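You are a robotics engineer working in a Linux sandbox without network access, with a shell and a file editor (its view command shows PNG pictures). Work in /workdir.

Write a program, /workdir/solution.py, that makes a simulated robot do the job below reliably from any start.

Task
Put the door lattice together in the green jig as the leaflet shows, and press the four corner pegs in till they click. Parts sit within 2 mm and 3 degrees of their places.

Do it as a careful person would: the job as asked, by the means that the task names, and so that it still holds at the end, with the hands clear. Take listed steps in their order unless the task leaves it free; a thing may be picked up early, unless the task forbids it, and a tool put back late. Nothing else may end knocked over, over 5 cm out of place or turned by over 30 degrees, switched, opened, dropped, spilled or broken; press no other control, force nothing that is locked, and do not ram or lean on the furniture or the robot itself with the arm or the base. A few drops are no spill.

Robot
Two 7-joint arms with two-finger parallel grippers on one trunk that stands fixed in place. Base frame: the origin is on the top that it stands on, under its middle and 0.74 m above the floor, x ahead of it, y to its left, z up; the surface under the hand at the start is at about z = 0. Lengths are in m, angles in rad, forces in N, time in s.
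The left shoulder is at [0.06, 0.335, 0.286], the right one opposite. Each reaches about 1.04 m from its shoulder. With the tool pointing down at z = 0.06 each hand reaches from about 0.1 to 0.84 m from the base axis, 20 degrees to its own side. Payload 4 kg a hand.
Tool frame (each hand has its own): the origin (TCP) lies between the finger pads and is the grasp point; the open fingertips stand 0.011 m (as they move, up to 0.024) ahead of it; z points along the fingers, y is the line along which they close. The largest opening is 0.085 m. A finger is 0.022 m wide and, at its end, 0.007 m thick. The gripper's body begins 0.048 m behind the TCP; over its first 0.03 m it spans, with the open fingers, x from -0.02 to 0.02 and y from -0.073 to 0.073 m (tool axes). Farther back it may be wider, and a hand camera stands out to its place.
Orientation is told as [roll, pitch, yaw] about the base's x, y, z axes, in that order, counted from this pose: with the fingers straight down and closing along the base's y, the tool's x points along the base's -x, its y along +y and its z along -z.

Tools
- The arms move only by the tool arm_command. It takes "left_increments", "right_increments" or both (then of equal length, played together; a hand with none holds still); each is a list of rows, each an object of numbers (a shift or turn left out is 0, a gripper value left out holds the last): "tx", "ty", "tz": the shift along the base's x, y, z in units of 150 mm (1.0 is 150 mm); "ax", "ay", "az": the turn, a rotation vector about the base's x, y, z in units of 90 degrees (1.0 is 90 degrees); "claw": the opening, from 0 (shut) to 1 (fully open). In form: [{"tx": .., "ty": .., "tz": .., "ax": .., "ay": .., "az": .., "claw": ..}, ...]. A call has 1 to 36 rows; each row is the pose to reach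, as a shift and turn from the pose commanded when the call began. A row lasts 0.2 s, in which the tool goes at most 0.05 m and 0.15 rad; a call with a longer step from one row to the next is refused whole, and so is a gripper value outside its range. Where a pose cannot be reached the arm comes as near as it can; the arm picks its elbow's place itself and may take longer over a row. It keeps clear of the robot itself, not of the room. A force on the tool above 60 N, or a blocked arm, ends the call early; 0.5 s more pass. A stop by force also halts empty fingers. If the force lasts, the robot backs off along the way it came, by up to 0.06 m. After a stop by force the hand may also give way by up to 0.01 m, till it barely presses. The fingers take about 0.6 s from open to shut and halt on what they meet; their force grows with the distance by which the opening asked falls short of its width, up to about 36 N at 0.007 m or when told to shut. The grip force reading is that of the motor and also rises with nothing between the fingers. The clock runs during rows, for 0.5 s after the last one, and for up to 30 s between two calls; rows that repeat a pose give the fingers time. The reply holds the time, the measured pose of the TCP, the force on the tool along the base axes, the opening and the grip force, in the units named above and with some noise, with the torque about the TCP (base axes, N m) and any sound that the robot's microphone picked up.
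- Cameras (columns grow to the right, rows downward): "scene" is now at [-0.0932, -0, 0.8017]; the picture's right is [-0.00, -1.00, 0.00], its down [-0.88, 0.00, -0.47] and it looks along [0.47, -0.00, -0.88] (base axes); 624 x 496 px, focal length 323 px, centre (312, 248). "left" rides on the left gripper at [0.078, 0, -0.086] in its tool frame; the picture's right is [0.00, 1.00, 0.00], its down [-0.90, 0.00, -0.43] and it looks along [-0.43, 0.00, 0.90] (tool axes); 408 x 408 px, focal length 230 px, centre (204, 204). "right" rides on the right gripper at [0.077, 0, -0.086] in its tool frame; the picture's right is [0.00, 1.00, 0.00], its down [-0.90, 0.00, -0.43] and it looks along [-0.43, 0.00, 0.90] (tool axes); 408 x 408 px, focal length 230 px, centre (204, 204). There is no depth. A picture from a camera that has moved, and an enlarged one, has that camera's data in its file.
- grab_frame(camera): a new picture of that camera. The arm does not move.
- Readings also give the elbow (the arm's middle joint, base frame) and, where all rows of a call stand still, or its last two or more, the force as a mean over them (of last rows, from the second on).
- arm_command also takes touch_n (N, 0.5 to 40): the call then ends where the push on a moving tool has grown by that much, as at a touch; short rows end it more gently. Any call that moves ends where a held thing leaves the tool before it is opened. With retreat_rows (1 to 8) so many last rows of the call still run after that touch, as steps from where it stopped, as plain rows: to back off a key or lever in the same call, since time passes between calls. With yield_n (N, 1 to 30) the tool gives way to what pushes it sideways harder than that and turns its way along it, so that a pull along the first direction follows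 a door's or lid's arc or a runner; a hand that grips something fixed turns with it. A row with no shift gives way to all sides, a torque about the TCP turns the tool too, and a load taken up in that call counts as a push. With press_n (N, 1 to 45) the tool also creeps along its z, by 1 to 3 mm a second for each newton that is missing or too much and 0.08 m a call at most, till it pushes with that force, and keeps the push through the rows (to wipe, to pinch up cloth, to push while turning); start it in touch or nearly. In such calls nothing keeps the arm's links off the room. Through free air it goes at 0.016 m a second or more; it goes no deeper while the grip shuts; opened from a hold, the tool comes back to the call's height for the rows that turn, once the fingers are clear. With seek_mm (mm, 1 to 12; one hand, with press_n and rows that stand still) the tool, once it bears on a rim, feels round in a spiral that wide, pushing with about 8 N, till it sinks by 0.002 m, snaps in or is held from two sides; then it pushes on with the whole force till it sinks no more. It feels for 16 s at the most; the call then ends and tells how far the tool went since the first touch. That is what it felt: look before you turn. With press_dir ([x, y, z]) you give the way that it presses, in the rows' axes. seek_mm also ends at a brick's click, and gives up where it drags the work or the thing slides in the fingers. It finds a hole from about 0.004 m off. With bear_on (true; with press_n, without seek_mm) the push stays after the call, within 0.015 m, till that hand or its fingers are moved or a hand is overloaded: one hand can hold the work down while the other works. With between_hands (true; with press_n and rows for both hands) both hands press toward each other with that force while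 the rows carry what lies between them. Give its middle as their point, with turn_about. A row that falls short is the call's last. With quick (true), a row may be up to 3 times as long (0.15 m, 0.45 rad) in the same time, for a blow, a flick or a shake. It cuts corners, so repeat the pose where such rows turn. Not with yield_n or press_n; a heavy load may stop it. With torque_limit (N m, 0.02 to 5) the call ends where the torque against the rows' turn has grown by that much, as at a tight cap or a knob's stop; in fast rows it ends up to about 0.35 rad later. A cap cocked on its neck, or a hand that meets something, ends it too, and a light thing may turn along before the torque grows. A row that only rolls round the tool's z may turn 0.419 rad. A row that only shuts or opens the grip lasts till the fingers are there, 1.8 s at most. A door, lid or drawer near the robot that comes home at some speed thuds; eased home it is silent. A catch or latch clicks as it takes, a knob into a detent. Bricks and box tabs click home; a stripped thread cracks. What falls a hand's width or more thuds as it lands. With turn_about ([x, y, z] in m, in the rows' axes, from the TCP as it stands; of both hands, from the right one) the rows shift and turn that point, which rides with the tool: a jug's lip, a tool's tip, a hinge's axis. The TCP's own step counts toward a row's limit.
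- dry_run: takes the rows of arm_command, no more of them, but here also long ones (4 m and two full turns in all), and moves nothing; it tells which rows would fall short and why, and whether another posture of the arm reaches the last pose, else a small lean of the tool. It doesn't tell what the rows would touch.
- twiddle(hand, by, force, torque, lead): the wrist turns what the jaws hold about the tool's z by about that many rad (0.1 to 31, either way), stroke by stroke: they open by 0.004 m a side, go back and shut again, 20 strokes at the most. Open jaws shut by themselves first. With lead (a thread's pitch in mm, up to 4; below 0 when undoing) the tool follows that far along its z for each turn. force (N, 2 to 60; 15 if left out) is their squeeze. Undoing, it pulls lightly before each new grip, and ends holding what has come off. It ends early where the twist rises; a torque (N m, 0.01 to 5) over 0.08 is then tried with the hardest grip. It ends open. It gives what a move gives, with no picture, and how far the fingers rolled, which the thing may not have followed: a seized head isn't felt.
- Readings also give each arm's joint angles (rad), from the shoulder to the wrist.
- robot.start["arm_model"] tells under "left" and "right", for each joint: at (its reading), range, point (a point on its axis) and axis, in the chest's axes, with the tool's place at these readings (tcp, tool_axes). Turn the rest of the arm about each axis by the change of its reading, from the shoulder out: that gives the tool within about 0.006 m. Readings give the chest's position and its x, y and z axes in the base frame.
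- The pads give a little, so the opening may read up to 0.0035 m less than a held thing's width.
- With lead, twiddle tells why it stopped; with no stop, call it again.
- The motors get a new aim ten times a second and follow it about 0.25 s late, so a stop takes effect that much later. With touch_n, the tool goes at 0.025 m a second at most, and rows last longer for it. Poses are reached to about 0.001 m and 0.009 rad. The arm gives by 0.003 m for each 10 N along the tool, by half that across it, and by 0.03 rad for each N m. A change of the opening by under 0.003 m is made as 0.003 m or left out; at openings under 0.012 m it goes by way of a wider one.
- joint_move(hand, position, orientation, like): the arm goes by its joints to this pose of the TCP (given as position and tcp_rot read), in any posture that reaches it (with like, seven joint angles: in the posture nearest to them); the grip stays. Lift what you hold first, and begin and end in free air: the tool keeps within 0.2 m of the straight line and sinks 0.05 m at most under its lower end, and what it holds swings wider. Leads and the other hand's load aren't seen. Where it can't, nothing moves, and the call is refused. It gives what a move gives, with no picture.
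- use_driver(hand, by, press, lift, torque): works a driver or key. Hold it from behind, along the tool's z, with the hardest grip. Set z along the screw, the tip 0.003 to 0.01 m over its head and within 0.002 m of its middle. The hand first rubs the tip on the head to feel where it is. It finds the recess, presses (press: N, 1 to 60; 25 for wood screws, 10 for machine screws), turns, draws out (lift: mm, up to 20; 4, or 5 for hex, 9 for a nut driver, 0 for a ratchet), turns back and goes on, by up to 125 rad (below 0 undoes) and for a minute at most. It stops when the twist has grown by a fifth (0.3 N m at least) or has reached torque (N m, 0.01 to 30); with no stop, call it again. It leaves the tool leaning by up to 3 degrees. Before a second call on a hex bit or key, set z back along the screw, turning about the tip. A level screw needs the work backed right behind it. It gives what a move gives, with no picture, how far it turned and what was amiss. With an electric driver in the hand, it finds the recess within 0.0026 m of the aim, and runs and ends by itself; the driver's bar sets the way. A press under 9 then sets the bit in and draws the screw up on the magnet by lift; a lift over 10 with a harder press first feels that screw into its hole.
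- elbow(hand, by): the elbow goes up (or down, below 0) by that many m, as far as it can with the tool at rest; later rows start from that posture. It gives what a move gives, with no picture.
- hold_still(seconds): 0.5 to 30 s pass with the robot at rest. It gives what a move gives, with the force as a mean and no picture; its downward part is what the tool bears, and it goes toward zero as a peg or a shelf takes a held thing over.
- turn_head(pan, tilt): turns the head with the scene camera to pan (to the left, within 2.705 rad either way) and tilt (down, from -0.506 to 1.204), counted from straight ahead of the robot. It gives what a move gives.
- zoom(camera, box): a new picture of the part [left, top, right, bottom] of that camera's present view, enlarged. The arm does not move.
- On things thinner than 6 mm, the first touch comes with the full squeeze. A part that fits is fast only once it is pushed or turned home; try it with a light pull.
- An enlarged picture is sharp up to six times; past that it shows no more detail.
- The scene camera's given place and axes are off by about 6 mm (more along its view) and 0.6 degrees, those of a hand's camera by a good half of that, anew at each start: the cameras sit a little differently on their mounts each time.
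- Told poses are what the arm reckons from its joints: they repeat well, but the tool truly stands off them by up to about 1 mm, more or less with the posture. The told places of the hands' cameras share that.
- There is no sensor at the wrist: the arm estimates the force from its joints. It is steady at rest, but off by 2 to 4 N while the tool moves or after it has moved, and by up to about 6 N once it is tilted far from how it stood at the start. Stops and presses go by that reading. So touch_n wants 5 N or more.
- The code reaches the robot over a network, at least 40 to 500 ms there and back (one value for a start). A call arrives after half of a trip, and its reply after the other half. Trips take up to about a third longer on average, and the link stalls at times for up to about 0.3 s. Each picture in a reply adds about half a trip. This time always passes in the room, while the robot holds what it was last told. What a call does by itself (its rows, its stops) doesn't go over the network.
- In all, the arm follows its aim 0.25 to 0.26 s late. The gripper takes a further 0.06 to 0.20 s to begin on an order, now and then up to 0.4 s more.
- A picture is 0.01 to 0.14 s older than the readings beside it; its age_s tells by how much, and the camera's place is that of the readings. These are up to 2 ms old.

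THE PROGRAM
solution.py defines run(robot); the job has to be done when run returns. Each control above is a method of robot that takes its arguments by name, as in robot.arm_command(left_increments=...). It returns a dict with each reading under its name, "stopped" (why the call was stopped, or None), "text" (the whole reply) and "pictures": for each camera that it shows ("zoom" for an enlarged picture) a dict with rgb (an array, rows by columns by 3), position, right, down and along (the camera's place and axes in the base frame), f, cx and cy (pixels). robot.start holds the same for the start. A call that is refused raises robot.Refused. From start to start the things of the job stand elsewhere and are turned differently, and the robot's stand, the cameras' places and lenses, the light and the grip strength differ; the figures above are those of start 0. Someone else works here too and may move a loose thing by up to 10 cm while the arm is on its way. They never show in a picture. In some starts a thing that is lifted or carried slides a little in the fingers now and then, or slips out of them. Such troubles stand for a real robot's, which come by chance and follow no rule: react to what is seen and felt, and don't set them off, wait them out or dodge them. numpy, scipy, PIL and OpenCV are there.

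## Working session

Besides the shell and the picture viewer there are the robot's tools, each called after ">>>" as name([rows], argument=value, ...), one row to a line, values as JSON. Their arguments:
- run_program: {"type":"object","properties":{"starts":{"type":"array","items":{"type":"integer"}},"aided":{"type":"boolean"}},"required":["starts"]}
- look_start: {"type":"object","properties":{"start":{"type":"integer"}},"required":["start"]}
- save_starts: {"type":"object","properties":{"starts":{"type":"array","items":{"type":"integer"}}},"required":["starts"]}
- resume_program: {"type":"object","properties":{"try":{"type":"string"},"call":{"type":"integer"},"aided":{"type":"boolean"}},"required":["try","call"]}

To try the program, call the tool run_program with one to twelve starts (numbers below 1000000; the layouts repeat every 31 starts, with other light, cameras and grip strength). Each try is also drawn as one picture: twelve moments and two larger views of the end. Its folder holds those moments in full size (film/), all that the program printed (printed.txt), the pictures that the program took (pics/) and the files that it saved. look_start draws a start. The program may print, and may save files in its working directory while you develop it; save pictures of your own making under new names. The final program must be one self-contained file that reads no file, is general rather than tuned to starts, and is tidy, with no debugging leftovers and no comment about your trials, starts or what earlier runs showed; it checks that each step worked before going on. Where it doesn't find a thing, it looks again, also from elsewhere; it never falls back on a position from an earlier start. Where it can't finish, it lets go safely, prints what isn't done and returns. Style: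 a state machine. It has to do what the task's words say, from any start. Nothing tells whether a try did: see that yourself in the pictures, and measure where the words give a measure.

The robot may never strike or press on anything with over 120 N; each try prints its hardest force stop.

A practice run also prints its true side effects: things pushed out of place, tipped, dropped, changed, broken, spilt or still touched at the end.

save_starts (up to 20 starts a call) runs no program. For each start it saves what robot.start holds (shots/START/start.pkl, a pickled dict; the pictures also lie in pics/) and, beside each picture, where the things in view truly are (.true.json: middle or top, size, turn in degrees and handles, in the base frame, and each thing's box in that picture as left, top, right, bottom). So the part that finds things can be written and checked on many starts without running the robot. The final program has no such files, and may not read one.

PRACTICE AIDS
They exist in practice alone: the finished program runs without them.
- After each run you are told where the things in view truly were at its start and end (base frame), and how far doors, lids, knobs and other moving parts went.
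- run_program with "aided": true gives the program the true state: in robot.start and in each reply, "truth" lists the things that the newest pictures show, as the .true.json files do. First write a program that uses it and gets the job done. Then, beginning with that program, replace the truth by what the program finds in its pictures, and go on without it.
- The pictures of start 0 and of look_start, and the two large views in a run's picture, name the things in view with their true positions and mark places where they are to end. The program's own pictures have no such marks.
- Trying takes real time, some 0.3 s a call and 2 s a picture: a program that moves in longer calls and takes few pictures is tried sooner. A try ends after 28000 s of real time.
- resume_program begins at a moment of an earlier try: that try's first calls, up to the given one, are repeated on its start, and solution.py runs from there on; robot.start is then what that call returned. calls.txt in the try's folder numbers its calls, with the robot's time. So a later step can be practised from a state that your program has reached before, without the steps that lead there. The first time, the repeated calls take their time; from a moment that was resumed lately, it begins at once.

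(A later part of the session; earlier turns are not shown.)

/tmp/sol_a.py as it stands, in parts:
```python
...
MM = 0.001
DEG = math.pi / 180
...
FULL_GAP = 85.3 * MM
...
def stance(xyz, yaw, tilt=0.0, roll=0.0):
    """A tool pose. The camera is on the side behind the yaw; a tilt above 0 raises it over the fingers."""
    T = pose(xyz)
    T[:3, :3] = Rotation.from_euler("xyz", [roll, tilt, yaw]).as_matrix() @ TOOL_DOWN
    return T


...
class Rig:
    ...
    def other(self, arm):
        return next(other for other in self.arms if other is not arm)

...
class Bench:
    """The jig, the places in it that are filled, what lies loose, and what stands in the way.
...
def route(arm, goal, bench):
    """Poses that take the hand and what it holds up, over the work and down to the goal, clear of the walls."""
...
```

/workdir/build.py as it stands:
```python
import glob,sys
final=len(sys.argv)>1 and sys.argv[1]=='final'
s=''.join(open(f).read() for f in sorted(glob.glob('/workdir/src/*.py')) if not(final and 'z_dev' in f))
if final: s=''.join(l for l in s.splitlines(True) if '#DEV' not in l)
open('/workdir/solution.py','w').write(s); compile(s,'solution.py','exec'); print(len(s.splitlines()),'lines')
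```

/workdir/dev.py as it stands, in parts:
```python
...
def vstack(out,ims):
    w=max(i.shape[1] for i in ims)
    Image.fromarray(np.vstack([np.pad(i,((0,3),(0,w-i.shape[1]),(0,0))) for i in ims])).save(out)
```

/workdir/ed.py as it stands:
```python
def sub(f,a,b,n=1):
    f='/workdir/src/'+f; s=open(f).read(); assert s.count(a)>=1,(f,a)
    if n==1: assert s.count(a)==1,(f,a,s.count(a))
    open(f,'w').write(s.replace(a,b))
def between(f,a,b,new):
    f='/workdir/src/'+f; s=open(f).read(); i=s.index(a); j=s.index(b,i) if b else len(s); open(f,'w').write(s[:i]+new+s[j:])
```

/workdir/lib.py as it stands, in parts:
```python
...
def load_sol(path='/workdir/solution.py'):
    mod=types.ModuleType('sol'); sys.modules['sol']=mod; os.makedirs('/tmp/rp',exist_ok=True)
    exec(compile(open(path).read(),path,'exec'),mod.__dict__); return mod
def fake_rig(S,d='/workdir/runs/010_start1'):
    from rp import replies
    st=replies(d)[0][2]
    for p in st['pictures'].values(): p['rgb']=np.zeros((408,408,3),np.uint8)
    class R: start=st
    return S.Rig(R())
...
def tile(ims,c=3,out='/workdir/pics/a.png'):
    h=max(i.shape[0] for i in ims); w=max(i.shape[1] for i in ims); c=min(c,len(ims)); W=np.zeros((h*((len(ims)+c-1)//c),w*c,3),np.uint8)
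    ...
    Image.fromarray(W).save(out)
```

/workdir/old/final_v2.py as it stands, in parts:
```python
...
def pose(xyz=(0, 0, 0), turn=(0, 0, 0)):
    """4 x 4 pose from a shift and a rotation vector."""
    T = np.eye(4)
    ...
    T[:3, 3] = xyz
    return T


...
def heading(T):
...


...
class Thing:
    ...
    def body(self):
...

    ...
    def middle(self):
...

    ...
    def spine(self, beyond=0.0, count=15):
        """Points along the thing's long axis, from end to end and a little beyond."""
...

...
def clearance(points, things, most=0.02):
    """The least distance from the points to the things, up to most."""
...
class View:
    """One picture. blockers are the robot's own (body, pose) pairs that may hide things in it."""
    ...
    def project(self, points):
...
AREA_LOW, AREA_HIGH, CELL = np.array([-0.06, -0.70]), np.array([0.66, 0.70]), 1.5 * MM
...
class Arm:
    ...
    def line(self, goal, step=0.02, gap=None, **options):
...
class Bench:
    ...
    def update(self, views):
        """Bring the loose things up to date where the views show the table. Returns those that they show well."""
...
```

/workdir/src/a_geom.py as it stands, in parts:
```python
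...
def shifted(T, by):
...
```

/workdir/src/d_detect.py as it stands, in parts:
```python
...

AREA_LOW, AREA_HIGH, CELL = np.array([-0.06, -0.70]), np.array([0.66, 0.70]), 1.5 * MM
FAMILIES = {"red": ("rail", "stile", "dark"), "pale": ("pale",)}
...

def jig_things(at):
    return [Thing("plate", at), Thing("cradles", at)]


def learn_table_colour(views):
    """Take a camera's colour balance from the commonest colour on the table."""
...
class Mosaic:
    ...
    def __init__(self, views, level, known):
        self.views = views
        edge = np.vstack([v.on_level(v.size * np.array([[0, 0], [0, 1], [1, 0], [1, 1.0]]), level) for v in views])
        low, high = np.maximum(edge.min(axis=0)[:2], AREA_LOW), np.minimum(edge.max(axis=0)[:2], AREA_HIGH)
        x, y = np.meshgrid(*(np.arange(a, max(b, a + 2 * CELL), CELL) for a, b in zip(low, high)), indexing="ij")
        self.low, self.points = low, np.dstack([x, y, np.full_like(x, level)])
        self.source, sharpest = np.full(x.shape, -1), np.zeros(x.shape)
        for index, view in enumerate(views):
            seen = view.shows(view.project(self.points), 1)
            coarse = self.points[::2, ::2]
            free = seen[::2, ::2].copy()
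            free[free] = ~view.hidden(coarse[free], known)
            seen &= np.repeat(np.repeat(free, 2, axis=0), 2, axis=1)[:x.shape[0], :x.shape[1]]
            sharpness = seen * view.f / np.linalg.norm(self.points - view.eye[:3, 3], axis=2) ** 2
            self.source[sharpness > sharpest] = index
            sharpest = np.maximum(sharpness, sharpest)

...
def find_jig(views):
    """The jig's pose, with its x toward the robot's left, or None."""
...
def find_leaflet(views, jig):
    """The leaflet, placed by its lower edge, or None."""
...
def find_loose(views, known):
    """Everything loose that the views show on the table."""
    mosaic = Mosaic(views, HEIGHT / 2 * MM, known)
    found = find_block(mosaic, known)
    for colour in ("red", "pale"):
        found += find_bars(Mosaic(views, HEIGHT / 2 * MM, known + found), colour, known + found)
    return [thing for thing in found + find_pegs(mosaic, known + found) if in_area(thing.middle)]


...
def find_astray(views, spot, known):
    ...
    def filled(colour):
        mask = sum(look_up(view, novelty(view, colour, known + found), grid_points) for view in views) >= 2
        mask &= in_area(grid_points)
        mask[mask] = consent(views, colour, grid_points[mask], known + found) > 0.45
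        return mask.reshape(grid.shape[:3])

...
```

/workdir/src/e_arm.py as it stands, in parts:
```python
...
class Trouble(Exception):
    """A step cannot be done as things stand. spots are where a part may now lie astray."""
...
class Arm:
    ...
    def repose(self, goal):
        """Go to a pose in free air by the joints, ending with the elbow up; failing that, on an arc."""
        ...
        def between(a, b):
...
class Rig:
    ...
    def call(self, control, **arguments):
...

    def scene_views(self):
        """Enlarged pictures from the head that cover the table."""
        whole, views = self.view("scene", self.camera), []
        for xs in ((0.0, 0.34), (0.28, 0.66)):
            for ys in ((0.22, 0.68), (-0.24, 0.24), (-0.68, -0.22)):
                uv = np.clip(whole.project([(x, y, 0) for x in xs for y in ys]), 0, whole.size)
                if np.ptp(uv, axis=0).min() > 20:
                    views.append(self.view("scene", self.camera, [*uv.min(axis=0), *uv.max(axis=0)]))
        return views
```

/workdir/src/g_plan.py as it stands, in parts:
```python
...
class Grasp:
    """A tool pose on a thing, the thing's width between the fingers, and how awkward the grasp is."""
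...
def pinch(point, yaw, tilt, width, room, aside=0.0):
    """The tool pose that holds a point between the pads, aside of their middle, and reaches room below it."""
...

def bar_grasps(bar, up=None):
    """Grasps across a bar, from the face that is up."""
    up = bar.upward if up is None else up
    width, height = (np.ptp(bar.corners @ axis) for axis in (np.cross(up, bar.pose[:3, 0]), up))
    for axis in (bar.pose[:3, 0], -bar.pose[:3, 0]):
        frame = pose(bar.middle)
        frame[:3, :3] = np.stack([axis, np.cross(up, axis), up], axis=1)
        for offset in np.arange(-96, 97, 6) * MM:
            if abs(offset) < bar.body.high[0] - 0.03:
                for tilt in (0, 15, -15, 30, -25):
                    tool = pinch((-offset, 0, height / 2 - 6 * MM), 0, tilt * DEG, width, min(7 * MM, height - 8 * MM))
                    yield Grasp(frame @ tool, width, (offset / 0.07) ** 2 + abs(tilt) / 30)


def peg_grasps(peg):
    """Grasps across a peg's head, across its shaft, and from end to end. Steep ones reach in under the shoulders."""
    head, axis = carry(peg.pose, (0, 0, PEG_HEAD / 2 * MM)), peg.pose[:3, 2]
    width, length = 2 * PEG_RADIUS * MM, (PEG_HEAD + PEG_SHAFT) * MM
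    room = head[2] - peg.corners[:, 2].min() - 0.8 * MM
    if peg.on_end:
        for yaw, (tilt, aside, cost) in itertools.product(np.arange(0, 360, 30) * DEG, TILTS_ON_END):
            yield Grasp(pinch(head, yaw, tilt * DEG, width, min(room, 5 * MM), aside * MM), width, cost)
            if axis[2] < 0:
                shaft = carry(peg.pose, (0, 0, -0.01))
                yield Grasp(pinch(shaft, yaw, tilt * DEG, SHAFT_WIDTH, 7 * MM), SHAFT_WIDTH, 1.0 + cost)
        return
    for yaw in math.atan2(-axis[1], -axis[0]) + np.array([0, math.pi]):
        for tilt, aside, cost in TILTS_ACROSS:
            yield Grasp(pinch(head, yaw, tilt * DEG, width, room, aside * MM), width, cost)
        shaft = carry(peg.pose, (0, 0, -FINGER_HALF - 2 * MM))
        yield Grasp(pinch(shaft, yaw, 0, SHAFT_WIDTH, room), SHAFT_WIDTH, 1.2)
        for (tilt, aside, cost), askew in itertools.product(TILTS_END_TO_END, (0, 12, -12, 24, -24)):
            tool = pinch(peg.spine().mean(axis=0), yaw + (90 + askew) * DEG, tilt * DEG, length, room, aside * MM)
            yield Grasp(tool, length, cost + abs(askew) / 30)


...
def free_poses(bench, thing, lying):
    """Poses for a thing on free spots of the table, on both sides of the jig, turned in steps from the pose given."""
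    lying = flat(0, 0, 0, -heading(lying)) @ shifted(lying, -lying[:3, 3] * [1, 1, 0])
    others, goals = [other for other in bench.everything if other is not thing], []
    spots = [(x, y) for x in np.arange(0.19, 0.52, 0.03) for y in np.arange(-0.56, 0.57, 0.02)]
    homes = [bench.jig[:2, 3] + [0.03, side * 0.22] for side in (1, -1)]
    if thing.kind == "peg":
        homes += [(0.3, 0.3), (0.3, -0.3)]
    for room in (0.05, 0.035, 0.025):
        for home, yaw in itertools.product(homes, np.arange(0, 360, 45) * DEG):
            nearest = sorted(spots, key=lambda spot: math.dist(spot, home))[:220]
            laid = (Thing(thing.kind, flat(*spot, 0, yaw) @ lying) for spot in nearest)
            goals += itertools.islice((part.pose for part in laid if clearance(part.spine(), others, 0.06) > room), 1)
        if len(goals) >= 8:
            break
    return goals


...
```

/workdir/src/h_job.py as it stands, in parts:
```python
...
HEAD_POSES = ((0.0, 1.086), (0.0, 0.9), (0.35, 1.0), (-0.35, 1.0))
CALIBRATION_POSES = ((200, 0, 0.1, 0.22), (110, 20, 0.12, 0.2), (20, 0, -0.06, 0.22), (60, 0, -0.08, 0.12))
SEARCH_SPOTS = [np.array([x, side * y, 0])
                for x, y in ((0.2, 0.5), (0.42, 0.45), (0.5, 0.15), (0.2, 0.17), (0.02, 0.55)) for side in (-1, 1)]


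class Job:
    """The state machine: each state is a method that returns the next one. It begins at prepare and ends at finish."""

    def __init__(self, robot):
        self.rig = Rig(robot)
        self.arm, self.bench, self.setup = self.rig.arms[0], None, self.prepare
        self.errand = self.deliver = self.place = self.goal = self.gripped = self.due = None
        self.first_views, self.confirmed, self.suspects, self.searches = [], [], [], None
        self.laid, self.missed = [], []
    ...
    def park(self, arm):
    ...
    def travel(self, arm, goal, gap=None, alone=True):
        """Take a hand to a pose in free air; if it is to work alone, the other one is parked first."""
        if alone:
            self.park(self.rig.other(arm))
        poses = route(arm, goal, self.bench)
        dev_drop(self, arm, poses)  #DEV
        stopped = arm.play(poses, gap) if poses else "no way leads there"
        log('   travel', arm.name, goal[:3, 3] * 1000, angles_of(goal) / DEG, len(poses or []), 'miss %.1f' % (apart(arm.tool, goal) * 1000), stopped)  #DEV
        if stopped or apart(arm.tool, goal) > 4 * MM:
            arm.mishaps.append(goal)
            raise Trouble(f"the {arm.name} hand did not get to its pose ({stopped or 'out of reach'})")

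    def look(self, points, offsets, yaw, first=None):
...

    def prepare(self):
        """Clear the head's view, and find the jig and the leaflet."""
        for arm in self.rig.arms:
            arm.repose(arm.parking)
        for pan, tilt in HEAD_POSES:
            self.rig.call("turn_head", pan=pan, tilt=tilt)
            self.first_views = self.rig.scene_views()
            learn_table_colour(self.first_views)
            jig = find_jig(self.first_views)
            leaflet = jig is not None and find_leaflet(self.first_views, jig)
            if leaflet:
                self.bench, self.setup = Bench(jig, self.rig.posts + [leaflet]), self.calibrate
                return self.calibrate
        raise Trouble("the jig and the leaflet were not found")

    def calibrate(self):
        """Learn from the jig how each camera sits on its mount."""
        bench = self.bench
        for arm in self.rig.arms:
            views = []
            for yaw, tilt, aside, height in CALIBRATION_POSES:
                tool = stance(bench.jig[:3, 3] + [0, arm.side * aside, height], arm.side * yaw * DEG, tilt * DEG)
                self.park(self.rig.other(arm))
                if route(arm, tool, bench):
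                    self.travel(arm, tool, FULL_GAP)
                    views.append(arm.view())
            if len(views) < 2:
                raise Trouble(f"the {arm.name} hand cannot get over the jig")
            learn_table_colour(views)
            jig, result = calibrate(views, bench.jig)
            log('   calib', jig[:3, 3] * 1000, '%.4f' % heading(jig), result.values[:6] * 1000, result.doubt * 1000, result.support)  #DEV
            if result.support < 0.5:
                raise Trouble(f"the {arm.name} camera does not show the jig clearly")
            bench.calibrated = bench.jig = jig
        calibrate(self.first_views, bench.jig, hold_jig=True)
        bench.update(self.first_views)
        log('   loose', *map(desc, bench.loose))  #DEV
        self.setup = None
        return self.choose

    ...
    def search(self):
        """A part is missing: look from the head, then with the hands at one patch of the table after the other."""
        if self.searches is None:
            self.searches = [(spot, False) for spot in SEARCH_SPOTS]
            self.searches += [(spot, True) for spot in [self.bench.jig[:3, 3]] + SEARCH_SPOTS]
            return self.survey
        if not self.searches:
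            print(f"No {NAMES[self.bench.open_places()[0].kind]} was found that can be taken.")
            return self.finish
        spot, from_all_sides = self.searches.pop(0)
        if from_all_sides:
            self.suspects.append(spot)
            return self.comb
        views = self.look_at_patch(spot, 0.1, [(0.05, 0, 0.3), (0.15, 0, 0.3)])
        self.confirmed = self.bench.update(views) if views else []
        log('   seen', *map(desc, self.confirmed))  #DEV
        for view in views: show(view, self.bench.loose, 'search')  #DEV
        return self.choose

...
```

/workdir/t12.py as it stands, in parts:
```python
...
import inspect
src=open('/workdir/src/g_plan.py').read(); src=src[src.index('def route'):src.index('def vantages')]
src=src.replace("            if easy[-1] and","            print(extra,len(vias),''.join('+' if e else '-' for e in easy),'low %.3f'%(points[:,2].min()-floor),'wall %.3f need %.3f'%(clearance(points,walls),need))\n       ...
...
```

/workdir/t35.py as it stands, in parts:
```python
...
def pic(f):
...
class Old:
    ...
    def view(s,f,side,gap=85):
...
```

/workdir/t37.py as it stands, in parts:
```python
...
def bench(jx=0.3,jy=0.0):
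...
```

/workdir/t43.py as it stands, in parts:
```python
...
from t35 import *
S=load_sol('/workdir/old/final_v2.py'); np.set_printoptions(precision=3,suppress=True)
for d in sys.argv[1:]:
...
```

```bash
cd /workdir && cat > t44.py <<'EOF'
# per layout: jig place, table edges, extent of the parts and tightest gaps, from the first head views of a run
from t35 import *
import re
S=load_sol('/workdir/old/final_v2.py'); np.set_printoptions(precision=3,suppress=True)
S.AREA_LOW[:]=(-0.1,-1.05); S.AREA_HIGH[:]=(0.7,1.05)
runs={}
for d in sorted(glob.glob('runs/*_start*')):
    if len(glob.glob(d+'/pics/*_zoom.png'))>8 and int(d[5:8])>=12: runs[int(d.split('start')[1])%31]=d
part=int(sys.argv[1]); ims=[]
for k,d in sorted(runs.items())[part::2]:
    try:
        o=Old(S,d); b=o.bench; b.update(o.first)
    except Exception as e: print(k,d,'ERR',e); continue
    bars=[t for t in b.loose if t.kind in S.BARS and t.quality>0.7]
    def gap(t,others): 
        pts=np.vstack([t.spine(-0.04)+s*t.body.high[1]*t.pose[:3,1] for s in(-1,1)]); return S.clearance(pts,others,0.2)*1000
    print(k,d[5:],'jig',o.jig[:2,3],'%.0f'%(S.heading(o.jig)/S.DEG),'leaf',o.leaflet.middle[:2]-o.jig[:2,3],'n',len(bars),'y-jig %.2f %.2f'%(min(t.middle[1] for t in bars)-o.jig[1,3],max(t.middle[1] for t in bars)-o.jig[1,3]),
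      'gaps jig %.0f bar %.0f block %.0f wall %.0f'%(min(gap(t,b.built) for t in bars),min(gap(t,[u for u in bars if u is not t]) for t in bars),min(gap(t,[u for u in b.loose if u.kind=='block']) for t in bars),min(gap(t,b.walls) for t in bars)),flush=True)
    v=S.View(pic(o.fs[0]),o.cams['scene']); x,y=np.meshgrid(np.arange(0.8,-0.25,-0.006),o.jig[1,3]+np.arange(0.9,-0.9,-0.006),indexing='ij')
    uv=v.project(np.dstack([x,y,0*x])).astype(np.float32); im=cv2.remap(np.array(Image.open(o.fs[0]).convert('RGB')),uv[...,0],uv[...,1],cv2.INTER_LINEAR)
    for yy in (0.68,-0.68): cv2.line(im,(int((0.9-yy)/0.006),0),(int((0.9-yy)/0.006),200),(255,0,0),1)
    cv2.putText(im,str(k),(5,15),0,0.5,(255,255,0)); Image.fromarray(im).save(f'/tmp/lay{k:02d}.png')
EOF
(python3 t44.py 0 > o1.txt 2>&1 & python3 t44.py 1 > o2.txt 2>&1; wait); cat o1.txt o2.txt | sort -n; python3 -c "
from lib import *
tile([np.array(Image.open(f)) for f in sorted(glob.glob('/tmp/lay*.png'))],6)"
```

```text
0 027_start62 jig [0.35  0.049] 90 leaf [0.24  0.004] n 11 y-jig -0.55 0.44 gaps jig 14 bar 33 block 17 wall 37
1 020_start94 jig [0.349 0.001] 90 leaf [0.268 0.013] n 11 y-jig -0.51 0.44 gaps jig 24 bar 17 block 69 wall 96
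2 016_start33 jig [0.35 0.05] 90 leaf [ 0.232 -0.001] n 11 y-jig -0.56 0.46 gaps jig 25 bar 26 block 52 wall 44
3 019_start96 jig [0.35 0.05] 90 leaf [0.206 0.033] n 11 y-jig -0.56 0.44 gaps jig 35 bar 19 block 32 wall 83
4 019_start97 jig [0.35 0.05] 90 leaf [ 0.23  -0.019] n 11 y-jig -0.45 0.41 gaps jig 29 bar 18 block 64 wall 33
5 015_start5 jig [0.35 0.05] 90 leaf [0.241 0.063] n 11 y-jig -0.50 0.42 gaps jig 10 bar 22 block 56 wall 50
6 017_start68 jig [0.351 0.05 ] 90 leaf [0.212 0.103] n 11 y-jig -0.50 0.43 gaps jig 25 bar 21 block 57 wall 71
7 019_start100 jig [0.351 0.05 ] 90 leaf [ 0.207 -0.014] n 11 y-jig -0.51 0.43 gaps jig 23 bar 18 block 71 wall 54
8 016_start39 jig [0.351 0.05 ] 90 leaf [0.256 0.029] n 11 y-jig -0.44 0.50 gaps jig 19 bar 18 block 26 wall 88
9 016_start9 jig [0.299 0.101] 90 leaf [0.266 0.061] n 11 y-jig -0.56 0.47 gaps jig 15 bar 23 block 33 wall 39
10 019_start103 jig [0.35 0.05] 90 leaf [ 0.259 -0.047] n 11 y-jig -0.54 0.39 gaps jig 17 bar 19 block 74 wall 126
11 026_start104 jig [0.3  0.05] 90 leaf [0.261 0.084] n 11 y-jig -0.44 0.44 gaps jig 13 bar 20 block 55 wall 53
12 027_start12 jig [0.348 0.051] 90 leaf [ 0.257 -0.019] n 11 y-jig -0.56 0.49 gaps jig 43 bar 20 block 57 wall 50
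13 016_start44 jig [0.35  0.049] 90 leaf [0.223 0.118] n 11 y-jig -0.55 0.41 gaps jig 23 bar 21 block 72 wall 74
14 019_start107 jig [0.349 0.049] 90 leaf [ 0.252 -0.036] n 11 y-jig -0.53 0.42 gaps jig 25 bar 25 block 27 wall 84
15 019_start108 jig [ 0.351 -0.002] 90 leaf [0.249 0.102] n 11 y-jig -0.52 0.53 gaps jig 23 bar 25 block 69 wall 52
16 021_start16 jig [0.349 0.051] 90 leaf [0.204 0.034] n 11 y-jig -0.45 0.44 gaps jig 15 bar 18 block 66 wall 72
17 021_start17 jig [0.349 0.05 ] 90 leaf [0.243 0.064] n 11 y-jig -0.50 0.41 gaps jig 18 bar 19 block 56 wall 62
18 021_start18 jig [0.348 0.049] 90 leaf [0.238 0.032] n 11 y-jig -0.53 0.44 gaps jig 30 bar 23 block 27 wall 46
19 021_start19 jig [0.35 0.05] 90 leaf [0.245 0.078] n 11 y-jig -0.54 0.44 gaps jig 24 bar 19 block 79 wall 96
20 021_start20 jig [0.349 0.051] 90 leaf [0.234 0.087] n 11 y-jig -0.45 0.43 gaps jig 25 bar 16 block 49 wall 52
21 026_start21 jig [0.351 0.1  ] 90 leaf [0.243 0.076] n 11 y-jig -0.49 0.44 gaps jig 36 bar 22 block 65 wall 43
22 022_start22 jig [0.35  0.051] 90 leaf [0.253 0.002] n 11 y-jig -0.44 0.44 gaps jig 23 bar 20 block 74 wall 79
23 022_start23 jig [0.35  0.051] 90 leaf [ 0.231 -0.022] n 11 y-jig -0.48 0.44 gaps jig 28 bar 17 block 72 wall 67
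24 027_start55 jig [ 0.299 -0.001] 90 leaf [0.203 0.119] n 11 y-jig -0.48 0.41 gaps jig 18 bar 18 block 74 wall 59
25 022_start25 jig [0.299 0.001] 90 leaf [0.234 0.014] n 11 y-jig -0.49 0.42 gaps jig 21 bar 16 block 58 wall 24
26 028_start26 jig [ 0.35  -0.149] 90 leaf [0.233 0.013] n 10 y-jig -0.54 0.52 gaps jig 40 bar 18 block 36 wall 99
27 028_start27 jig [ 0.299 -0.301] 89 leaf [ 0.255 -0.022] n 8 y-jig -0.33 0.52 gaps jig 13 bar 35 block 26 wall 48
28 028_start28 jig [0.3  0.05] 90 leaf [ 0.262 -0.065] n 11 y-jig -0.54 0.44 gaps jig 2 bar 17 block 36 wall 57
29 028_start29 jig [0.349 0.051] 90 leaf [0.232 0.11 ] n 11 y-jig -0.43 0.42 gaps jig 26 bar 18 block 81 wall 87
30 028_start30 jig [0.35  0.049] 90 leaf [0.237 0.043] n 11 y-jig -0.53 0.42 gaps jig 1 bar 21 block 56 wall 79
```

View /workdir/pics/a.png

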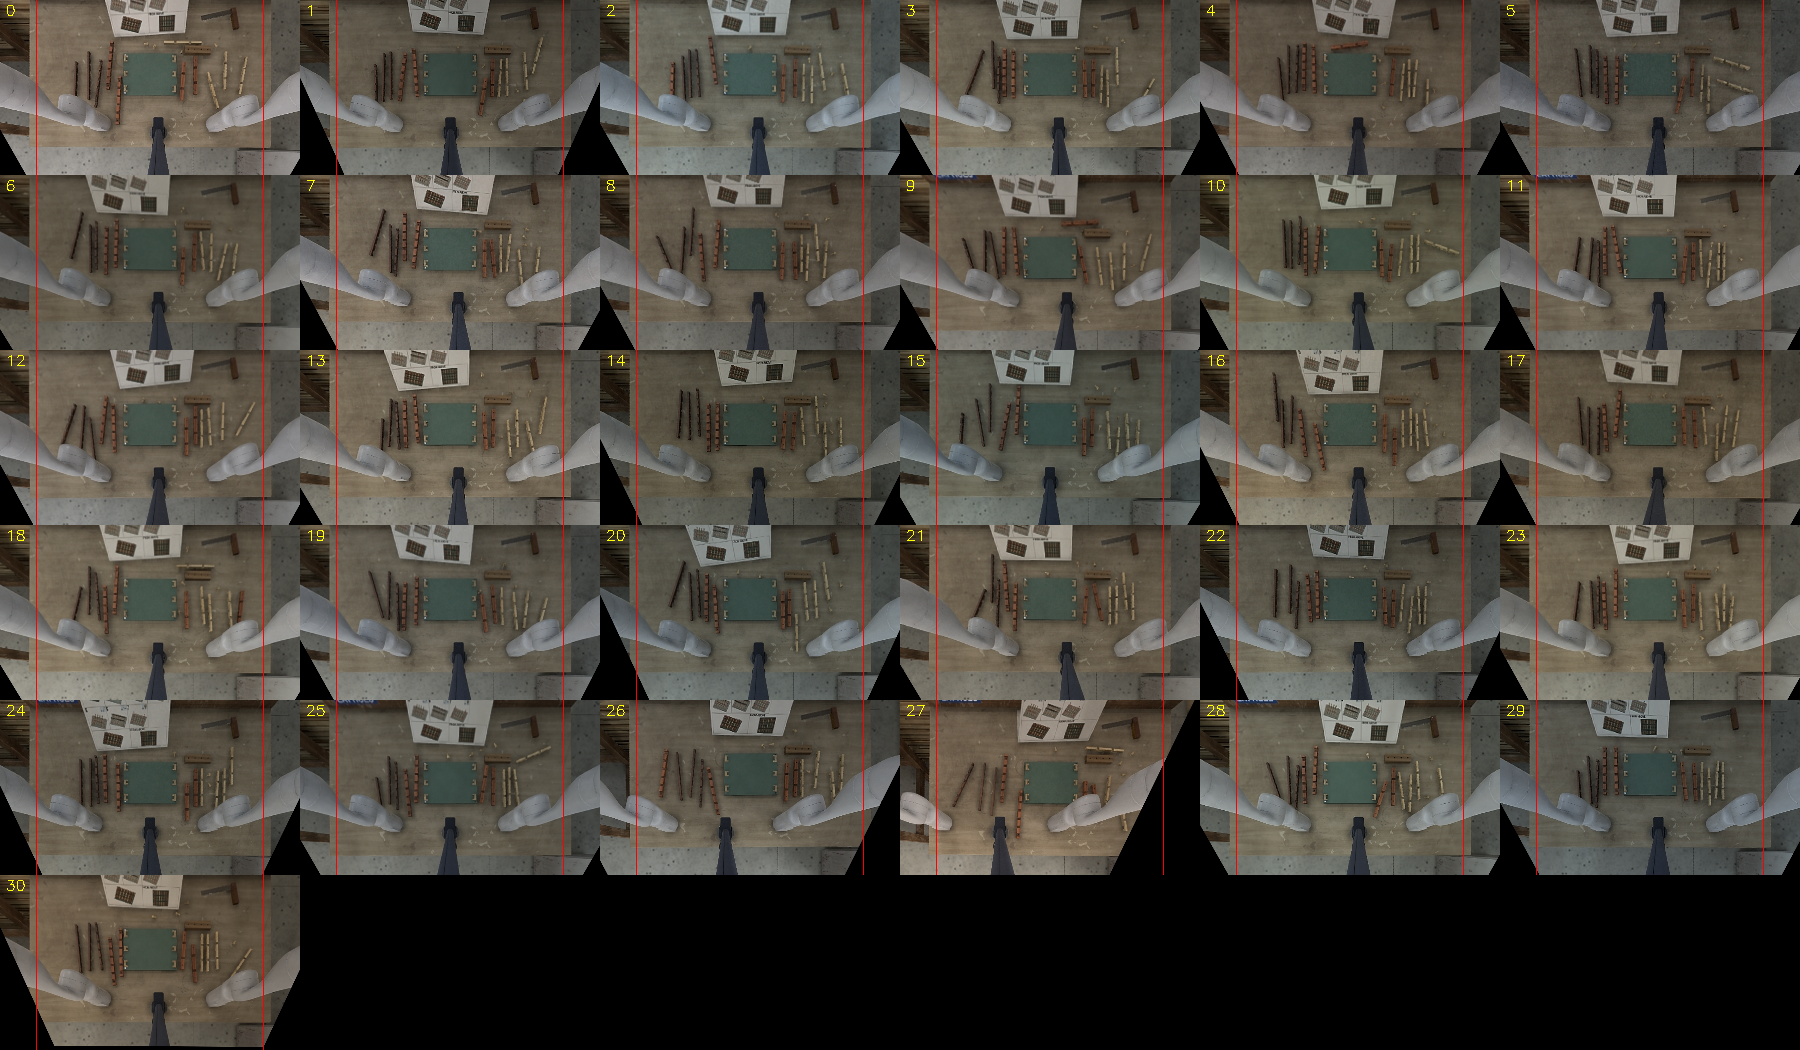

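```bash
cd /workdir && ls runs/028_start27/pics | grep png | sed -n 1,24p | tr '\n' ' '; grep -n "in_area\|AREA_\|SEARCH_SPOTS\|scene_views\|HEAD_POSES\|bar_grasps" src/*.py; cat > e1.py <<'EOF'
from ed import sub, between
# the area follows the jig
between('d_detect.py', 'AREA_LOW, AREA_HIGH, CELL', 'def jig_things', '''CELL = 1.5 * MM
FAMILIES = {"red": ("rail", "stile", "dark"), "pale": ("pale",)}


def work_area(known):
    """Two opposite corners of the bench top, which reaches equally far to both sides of the jig, if that is known."""
    middle, half = next(((thing.middle[1], 0.69) for thing in known if thing.kind == "plate"), (0.0, 0.8))
    return np.array([[-0.06, middle - half], [0.66, middle + half]])


def in_area(points, known):
    low, high = work_area(known)
    return ((points[..., :2] > low) & (points[..., :2] < high)).all(axis=-1)


''')
sub('d_detect.py', '''        low, high = np.maximum(edge.min(axis=0)[:2], AREA_LOW), np.minimum(edge.max(axis=0)[:2], AREA_HIGH)
''', '''        low, high = np.clip([edge.min(axis=0)[:2], edge.max(axis=0)[:2]], *work_area(known))
''')
sub('d_detect.py', 'if in_area(thing.middle)]', 'if in_area(thing.middle, known)]')
sub('d_detect.py', 'mask &= in_area(grid_points)', 'mask &= in_area(grid_points, known)')
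between('e_arm.py', '    def scene_views(self):', None, '''    def scene_views(self, jig):
        """Enlarged pictures from the head that cover the bench round the jig."""
        whole, views = self.view("scene", self.camera), []
        for xs in ((0.0, 0.34), (0.28, 0.66)):
            for ys in np.array([(0.22, 0.68), (-0.24, 0.24), (-0.68, -0.22)]) + jig[1, 3]:
                uv = np.clip(whole.project([(x, y, 0) for x in xs for y in ys]), 0, whole.size)
                if np.ptp(uv, axis=0).min() > 20:
                    views.append(self.view("scene", self.camera, [*uv.min(axis=0), *uv.max(axis=0)]))
        return views
''')
sub('g_plan.py', "for y in np.arange(-0.56, 0.57, 0.02)]", "for y in np.arange(-0.54, 0.55, 0.02) + bench.jig[1, 3]]")
# shallow grasps
between('g_plan.py', 'def bar_grasps(', 'def peg_grasps(', '''def bar_grasps(bar, up=None):
    """Grasps across a bar, from the face that is up. The shallow ones stay above the jig's plate beside it."""
    up = bar.upward if up is None else up
    width, height = (np.ptp(bar.corners @ axis) for axis in (np.cross(up, bar.pose[:3, 0]), up))
    holds = [(tilt * DEG, 6 * MM, min(7 * MM, height - 8 * MM), abs(tilt) / 30) for tilt in (0, 15, -15, 30, -25)]
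    for axis in (bar.pose[:3, 0], -bar.pose[:3, 0]):
        frame = pose(bar.middle)
        frame[:3, :3] = np.stack([axis, np.cross(up, axis), up], axis=1)
        for offset in np.arange(-96, 97, 6) * MM:
            if abs(offset) < bar.body.high[0] - 0.03:
                for tilt, below_top, room, cost in holds + [(0, 2.5 * MM, 2.2 * MM, 2.0)]:
                    tool = pinch((-offset, 0, height / 2 - below_top), 0, tilt, width, room)
                    yield Grasp(frame @ tool, width, (offset / 0.07) ** 2 + cost)


''')
between('h_job.py', 'SEARCH_SPOTS = ', 'class Job', '''SEARCH_SPOTS = [np.array([x, side * y, 0])
                for x, y in ((0.2, 0.5), (0.2, 0.75), (0.42, 0.45), (0.42, 0.7), (0.5, 0.15), (0.2, 0.17), (0.02, 0.6))
                for side in (-1, 1)]


''')
between('h_job.py', '    def prepare(self):', '    def calibrate(self):', '''    def prepare(self):
        """Clear the head's view, turn it to the jig, and find the jig and the leaflet."""
        for arm in self.rig.arms:
            arm.repose(arm.parking)
        for pan, tilt in HEAD_POSES:
            self.rig.call("turn_head", pan=pan, tilt=tilt)
            glance = [self.rig.view("scene", self.rig.camera)]
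            learn_table_colour(glance)
            if (jig := find_jig(glance)) is None:
                continue
            self.rig.call("turn_head", pan=math.atan2(jig[1, 3], 0.7), tilt=tilt)
            self.first_views = self.rig.scene_views(jig)
            learn_table_colour(self.first_views)
            jig = find_jig(self.first_views)
            leaflet = jig is not None and find_leaflet(self.first_views, jig)
            if leaflet:
                self.bench, self.setup = Bench(jig, self.rig.posts + [leaflet]), self.calibrate
                return self.calibrate
        raise Trouble("the jig and the leaflet were not found")

''')
sub('h_job.py', 'views = self.rig.scene_views()\n        self.bench.update', 'views = self.rig.scene_views(self.bench.jig)\n        self.bench.update')
sub('h_job.py', '''            self.searches = [(spot, False) for spot in SEARCH_SPOTS]
            self.searches += [(spot, True) for spot in [self.bench.jig[:3, 3]] + SEARCH_SPOTS]
''', '''            spots = [spot for spot in SEARCH_SPOTS if in_area(spot, self.bench.built)]
            self.searches = [(spot, False) for spot in spots]
            self.searches += [(spot, True) for spot in [self.bench.jig[:3, 3]] + spots]
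''')
EOF
python3 e1.py && python3 build.py && awk 'length>120 && !/#DEV/' src/[a-h]*.py
cat > t45.py <<'EOF'
# does the plain head picture give the jig in every recorded run?
from t35 import *
S=load_sol(); S.log=lambda *a:None; n=0
for d in sorted(glob.glob('runs/*_start*')):
    fs=sorted(f for f in glob.glob(d+'/pics/*.png') if not os.path.basename(f).startswith('000_'))
    if len(fs)<20 or int(d[5:8])<12 or not fs[0].endswith('scene.png'): continue
    rig=fake_rig(S); bl=[(p.body,p.pose) for p in rig.posts]
    g=[S.View(pic(fs[0]),rig.camera,bl)]; S.learn_table_colour(g); a=S.find_jig(g)
    z=[S.View(pic(f),rig.camera,bl) for f in fs[1:7]]; S.learn_table_colour(z); b=S.find_jig(z); n+=1
    if a is None or b is None or np.abs(a-b)[:3,3].max()>0.004: print(d,a,b)
print(n,'runs')
EOF
python3 t45.py
```

```text
000_left.png 000_right.png 000_scene.png 006_scene.png 007_zoom.png 008_zoom.png 009_zoom.png 010_zoom.png 011_zoom.png 012_zoom.png 016_left.png 019_left.png 026_right.png 028_right.png 031_right.png 033_right.png 036_right.png 038_zoom.png 046_right.png 048_right.png 057_right.png 059_right.png 062_right.png 064_zoom.png src/d_detect.py:5:AREA_LOW, AREA_HIGH, CELL = np.array([-0.06, -0.70]), np.array([0.66, 0.70]), 1.5 * MM
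src/d_detect.py:9:def in_area(points):
src/d_detect.py:10:    return ((points[..., :2] > AREA_LOW) & (points[..., :2] < AREA_HIGH)).all(axis=-1)
src/d_detect.py:40:        low, high = np.maximum(edge.min(axis=0)[:2], AREA_LOW), np.minimum(edge.max(axis=0)[:2], AREA_HIGH)
src/d_detect.py:269:    return [thing for thing in found + find_pegs(mosaic, known + found) if in_area(thing.middle)]
src/d_detect.py:319:        mask &= in_area(grid_points)
src/e_arm.py:310:    def scene_views(self):
src/g_plan.py:46:def bar_grasps(bar, up=None):
src/g_plan.py:118:    for grasp in sorted((peg_grasps if thing.kind == "peg" else bar_grasps)(thing), key=lambda grasp: grasp.cost):
src/g_plan.py:215:    grasps = [(grasp.cost + taker.strain(grasp.tool), grasp) for grasp in bar_grasps(bar, up)]
src/h_job.py:6:HEAD_POSES = ((0.0, 1.086), (0.0, 0.9), (0.35, 1.0), (-0.35, 1.0))
src/h_job.py:8:SEARCH_SPOTS = [np.array([x, side * y, 0])
src/h_job.py:223:        for pan, tilt in HEAD_POSES:
src/h_job.py:225:            self.first_views = self.rig.scene_views()
src/h_job.py:263:        views = self.rig.scene_views()
src/h_job.py:273:            self.searches = [(spot, False) for spot in SEARCH_SPOTS]
src/h_job.py:274:            self.searches += [(spot, True) for spot in [self.bench.jig[:3, 3]] + SEARCH_SPOTS]
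2365 lines
73 runs
```

```bash
cd /workdir && cat > e1.py <<'EOF'
from ed import sub, between
sub('h_job.py', '''            views = []
            for yaw, tilt, aside, height in CALIBRATION_POSES:
                tool = stance(bench.jig[:3, 3] + [0, arm.side * aside, height], arm.side * yaw * DEG, tilt * DEG)
                self.park(self.rig.other(arm))
                if route(arm, tool, bench):
                    self.travel(arm, tool, FULL_GAP)
                    views.append(arm.view())
''', '''            self.park(self.rig.other(arm))
            views = []
            for yaw, tilt, aside, height in CALIBRATION_POSES:
                tool = stance(bench.jig[:3, 3] + [0, arm.side * aside, height], arm.side * yaw * DEG, tilt * DEG)
                nearer = (shifted(tool, [0, arm.side * by, 0]) for by in (0, 0.08, 0.16))
                if (tool := next((T for T in nearer if route(arm, T, bench)), None)) is not None:
                    self.travel(arm, tool, FULL_GAP)
                    views.append(arm.view())
''')
EOF
python3 e1.py && python3 build.py && grep -n "def shifted" -A5 src/a_geom.py
```

```text
2366 lines
54:def shifted(T, by):
55-    out = T.copy()
56-    out[:3, 3] += by
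57-    return out
58-
59-
```

>>> run_program(starts=[27,30,58,61], aided=true)

```text
start 27: the program ran to its end; ended at 2050 s after 719 calls; force stops 0; side effects: none; picture: runs/032_start27/film.png
truly, at the start (base frame, m): 
truly, at the end (base frame, m): long frame rail middle [0.212, -0.3, 0.021], turned 90.0 degrees; long frame rail middle [0.388, -0.3, 0.021], turned -90.0 degrees; long lattice bar middle [0.3, -0.3, 0.021], turned -90.0 degrees; long lattice bar middle [0.344, -0.301, 0.021], turned -90.0 degrees; long lattice bar middle [0.256, -0.3, 0.021], turned 90.0 degrees; short frame stile middle [0.3, -0.182, 0.021], turned 0.0 degrees; short frame stile middle [0.3, -0.418, 0.021], turned 0.0 degrees; short lattice bar middle [0.3, -0.276, 0.021], turned 0.0 degrees; short lattice bar middle [0.3, -0.228, 0.021], turned 180.0 degrees; short lattice bar middle [0.3, -0.372, 0.021], turned 180.0 degrees; short lattice bar middle [0.3, -0.324, 0.021], turned 0.0 degrees; corner peg middle [0.212, -0.182, 0.027], turned 70.0 degrees; corner peg middle [0.212, -0.418, 0.027], turned 60.0 degrees; peg block middle [0.44, -0.58, 0.011], turned -90.0 degrees
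Setback: a peg does not go into its hole
The lattice is together and its pegs are home.

start 30: the program ran to its end; ended at 1089 s after 484 calls; force stops 0; side effects: none; picture: runs/032_start30/film.png
truly, at the start (base frame, m): 
truly, at the end (base frame, m): 
Setback: a long frame rail slipped out of the fingers
Setback: a long lattice bar slipped out of the fingers
The lattice is together and its pegs are home.

start 58: the program ran to its end; ended at 1928 s after 650 calls; force stops 0; side effects: none; picture: runs/032_start58/film.png
truly, at the start (base frame, m): 
truly, at the end (base frame, m): long frame rail middle [0.212, -0.3, 0.021], turned 90.0 degrees; long frame rail middle [0.388, -0.3, 0.021], turned -90.0 degrees; long lattice bar middle [0.3, -0.3, 0.021], turned -90.0 degrees; long lattice bar middle [0.344, -0.3, 0.021], turned -90.0 degrees; long lattice bar middle [0.256, -0.3, 0.021], turned 90.0 degrees; short frame stile middle [0.3, -0.182, 0.021], turned 0.0 degrees; short frame stile middle [0.3, -0.418, 0.021], turned 0.0 degrees; short lattice bar middle [0.3, -0.276, 0.021], turned 0.0 degrees; short lattice bar middle [0.3, -0.228, 0.021], turned 180.0 degrees; short lattice bar middle [0.3, -0.372, 0.021], turned 180.0 degrees; short lattice bar middle [0.3, -0.324, 0.021], turned 0.0 degrees; corner peg middle [0.212, -0.182, 0.028], turned 15.0 degrees; corner peg middle [0.388, -0.419, 0.028], turned 54.0 degrees; corner peg middle [0.388, -0.182, 0.028], turned 60.0 degrees; corner peg middle [0.212, -0.418, 0.027], turned 45.0 degrees; peg block middle [0.44, -0.58, 0.011], turned -90.0 degrees
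Setback: a long frame rail slipped out of the fingers
Setback: a long frame rail slipped out of the fingers
Setback: the left hand did not get to its pose (no way leads there)
Setback: the left hand did not get to its pose (no way leads there)
Setback: the left hand did not get to its pose (no way leads there)
The lattice is together and its pegs are home.

start 61: the program ran to its end; ended at 1183 s after 465 calls; force stops 0; side effects: none; picture: runs/032_start61/film.png
truly, at the start (base frame, m): 
truly, at the end (base frame, m): long frame rail middle [0.262, 0.05, 0.021], turned -90.0 degrees; long frame rail middle [0.438, 0.05, 0.021], turned 90.0 degrees; long lattice bar middle [0.35, 0.05, 0.021], turned 90.0 degrees; long lattice bar middle [0.306, 0.05, 0.021], turned -90.0 degrees; long lattice bar middle [0.394, 0.05, 0.021], turned -90.0 degrees; short frame stile middle [0.35, 0.168, 0.021], turned 0.0 degrees; short frame stile middle [0.35, -0.068, 0.021], turned 0.0 degrees; short lattice bar middle [0.35, 0.122, 0.021], turned 0.0 degrees; short lattice bar middle [0.35, 0.074, 0.021], turned 0.0 degrees; short lattice bar middle [0.35, -0.022, 0.021], turned 0.0 degrees; short lattice bar middle [0.35, 0.026, 0.021], turned -180.0 degrees; corner peg middle [0.262, -0.069, 0.028], turned 8.0 degrees; corner peg middle [0.438, 0.168, 0.027], turned -71.0 degrees; corner peg middle [0.438, -0.068, 0.028], turned 56.0 degrees
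The lattice is together and its pegs are home.
```

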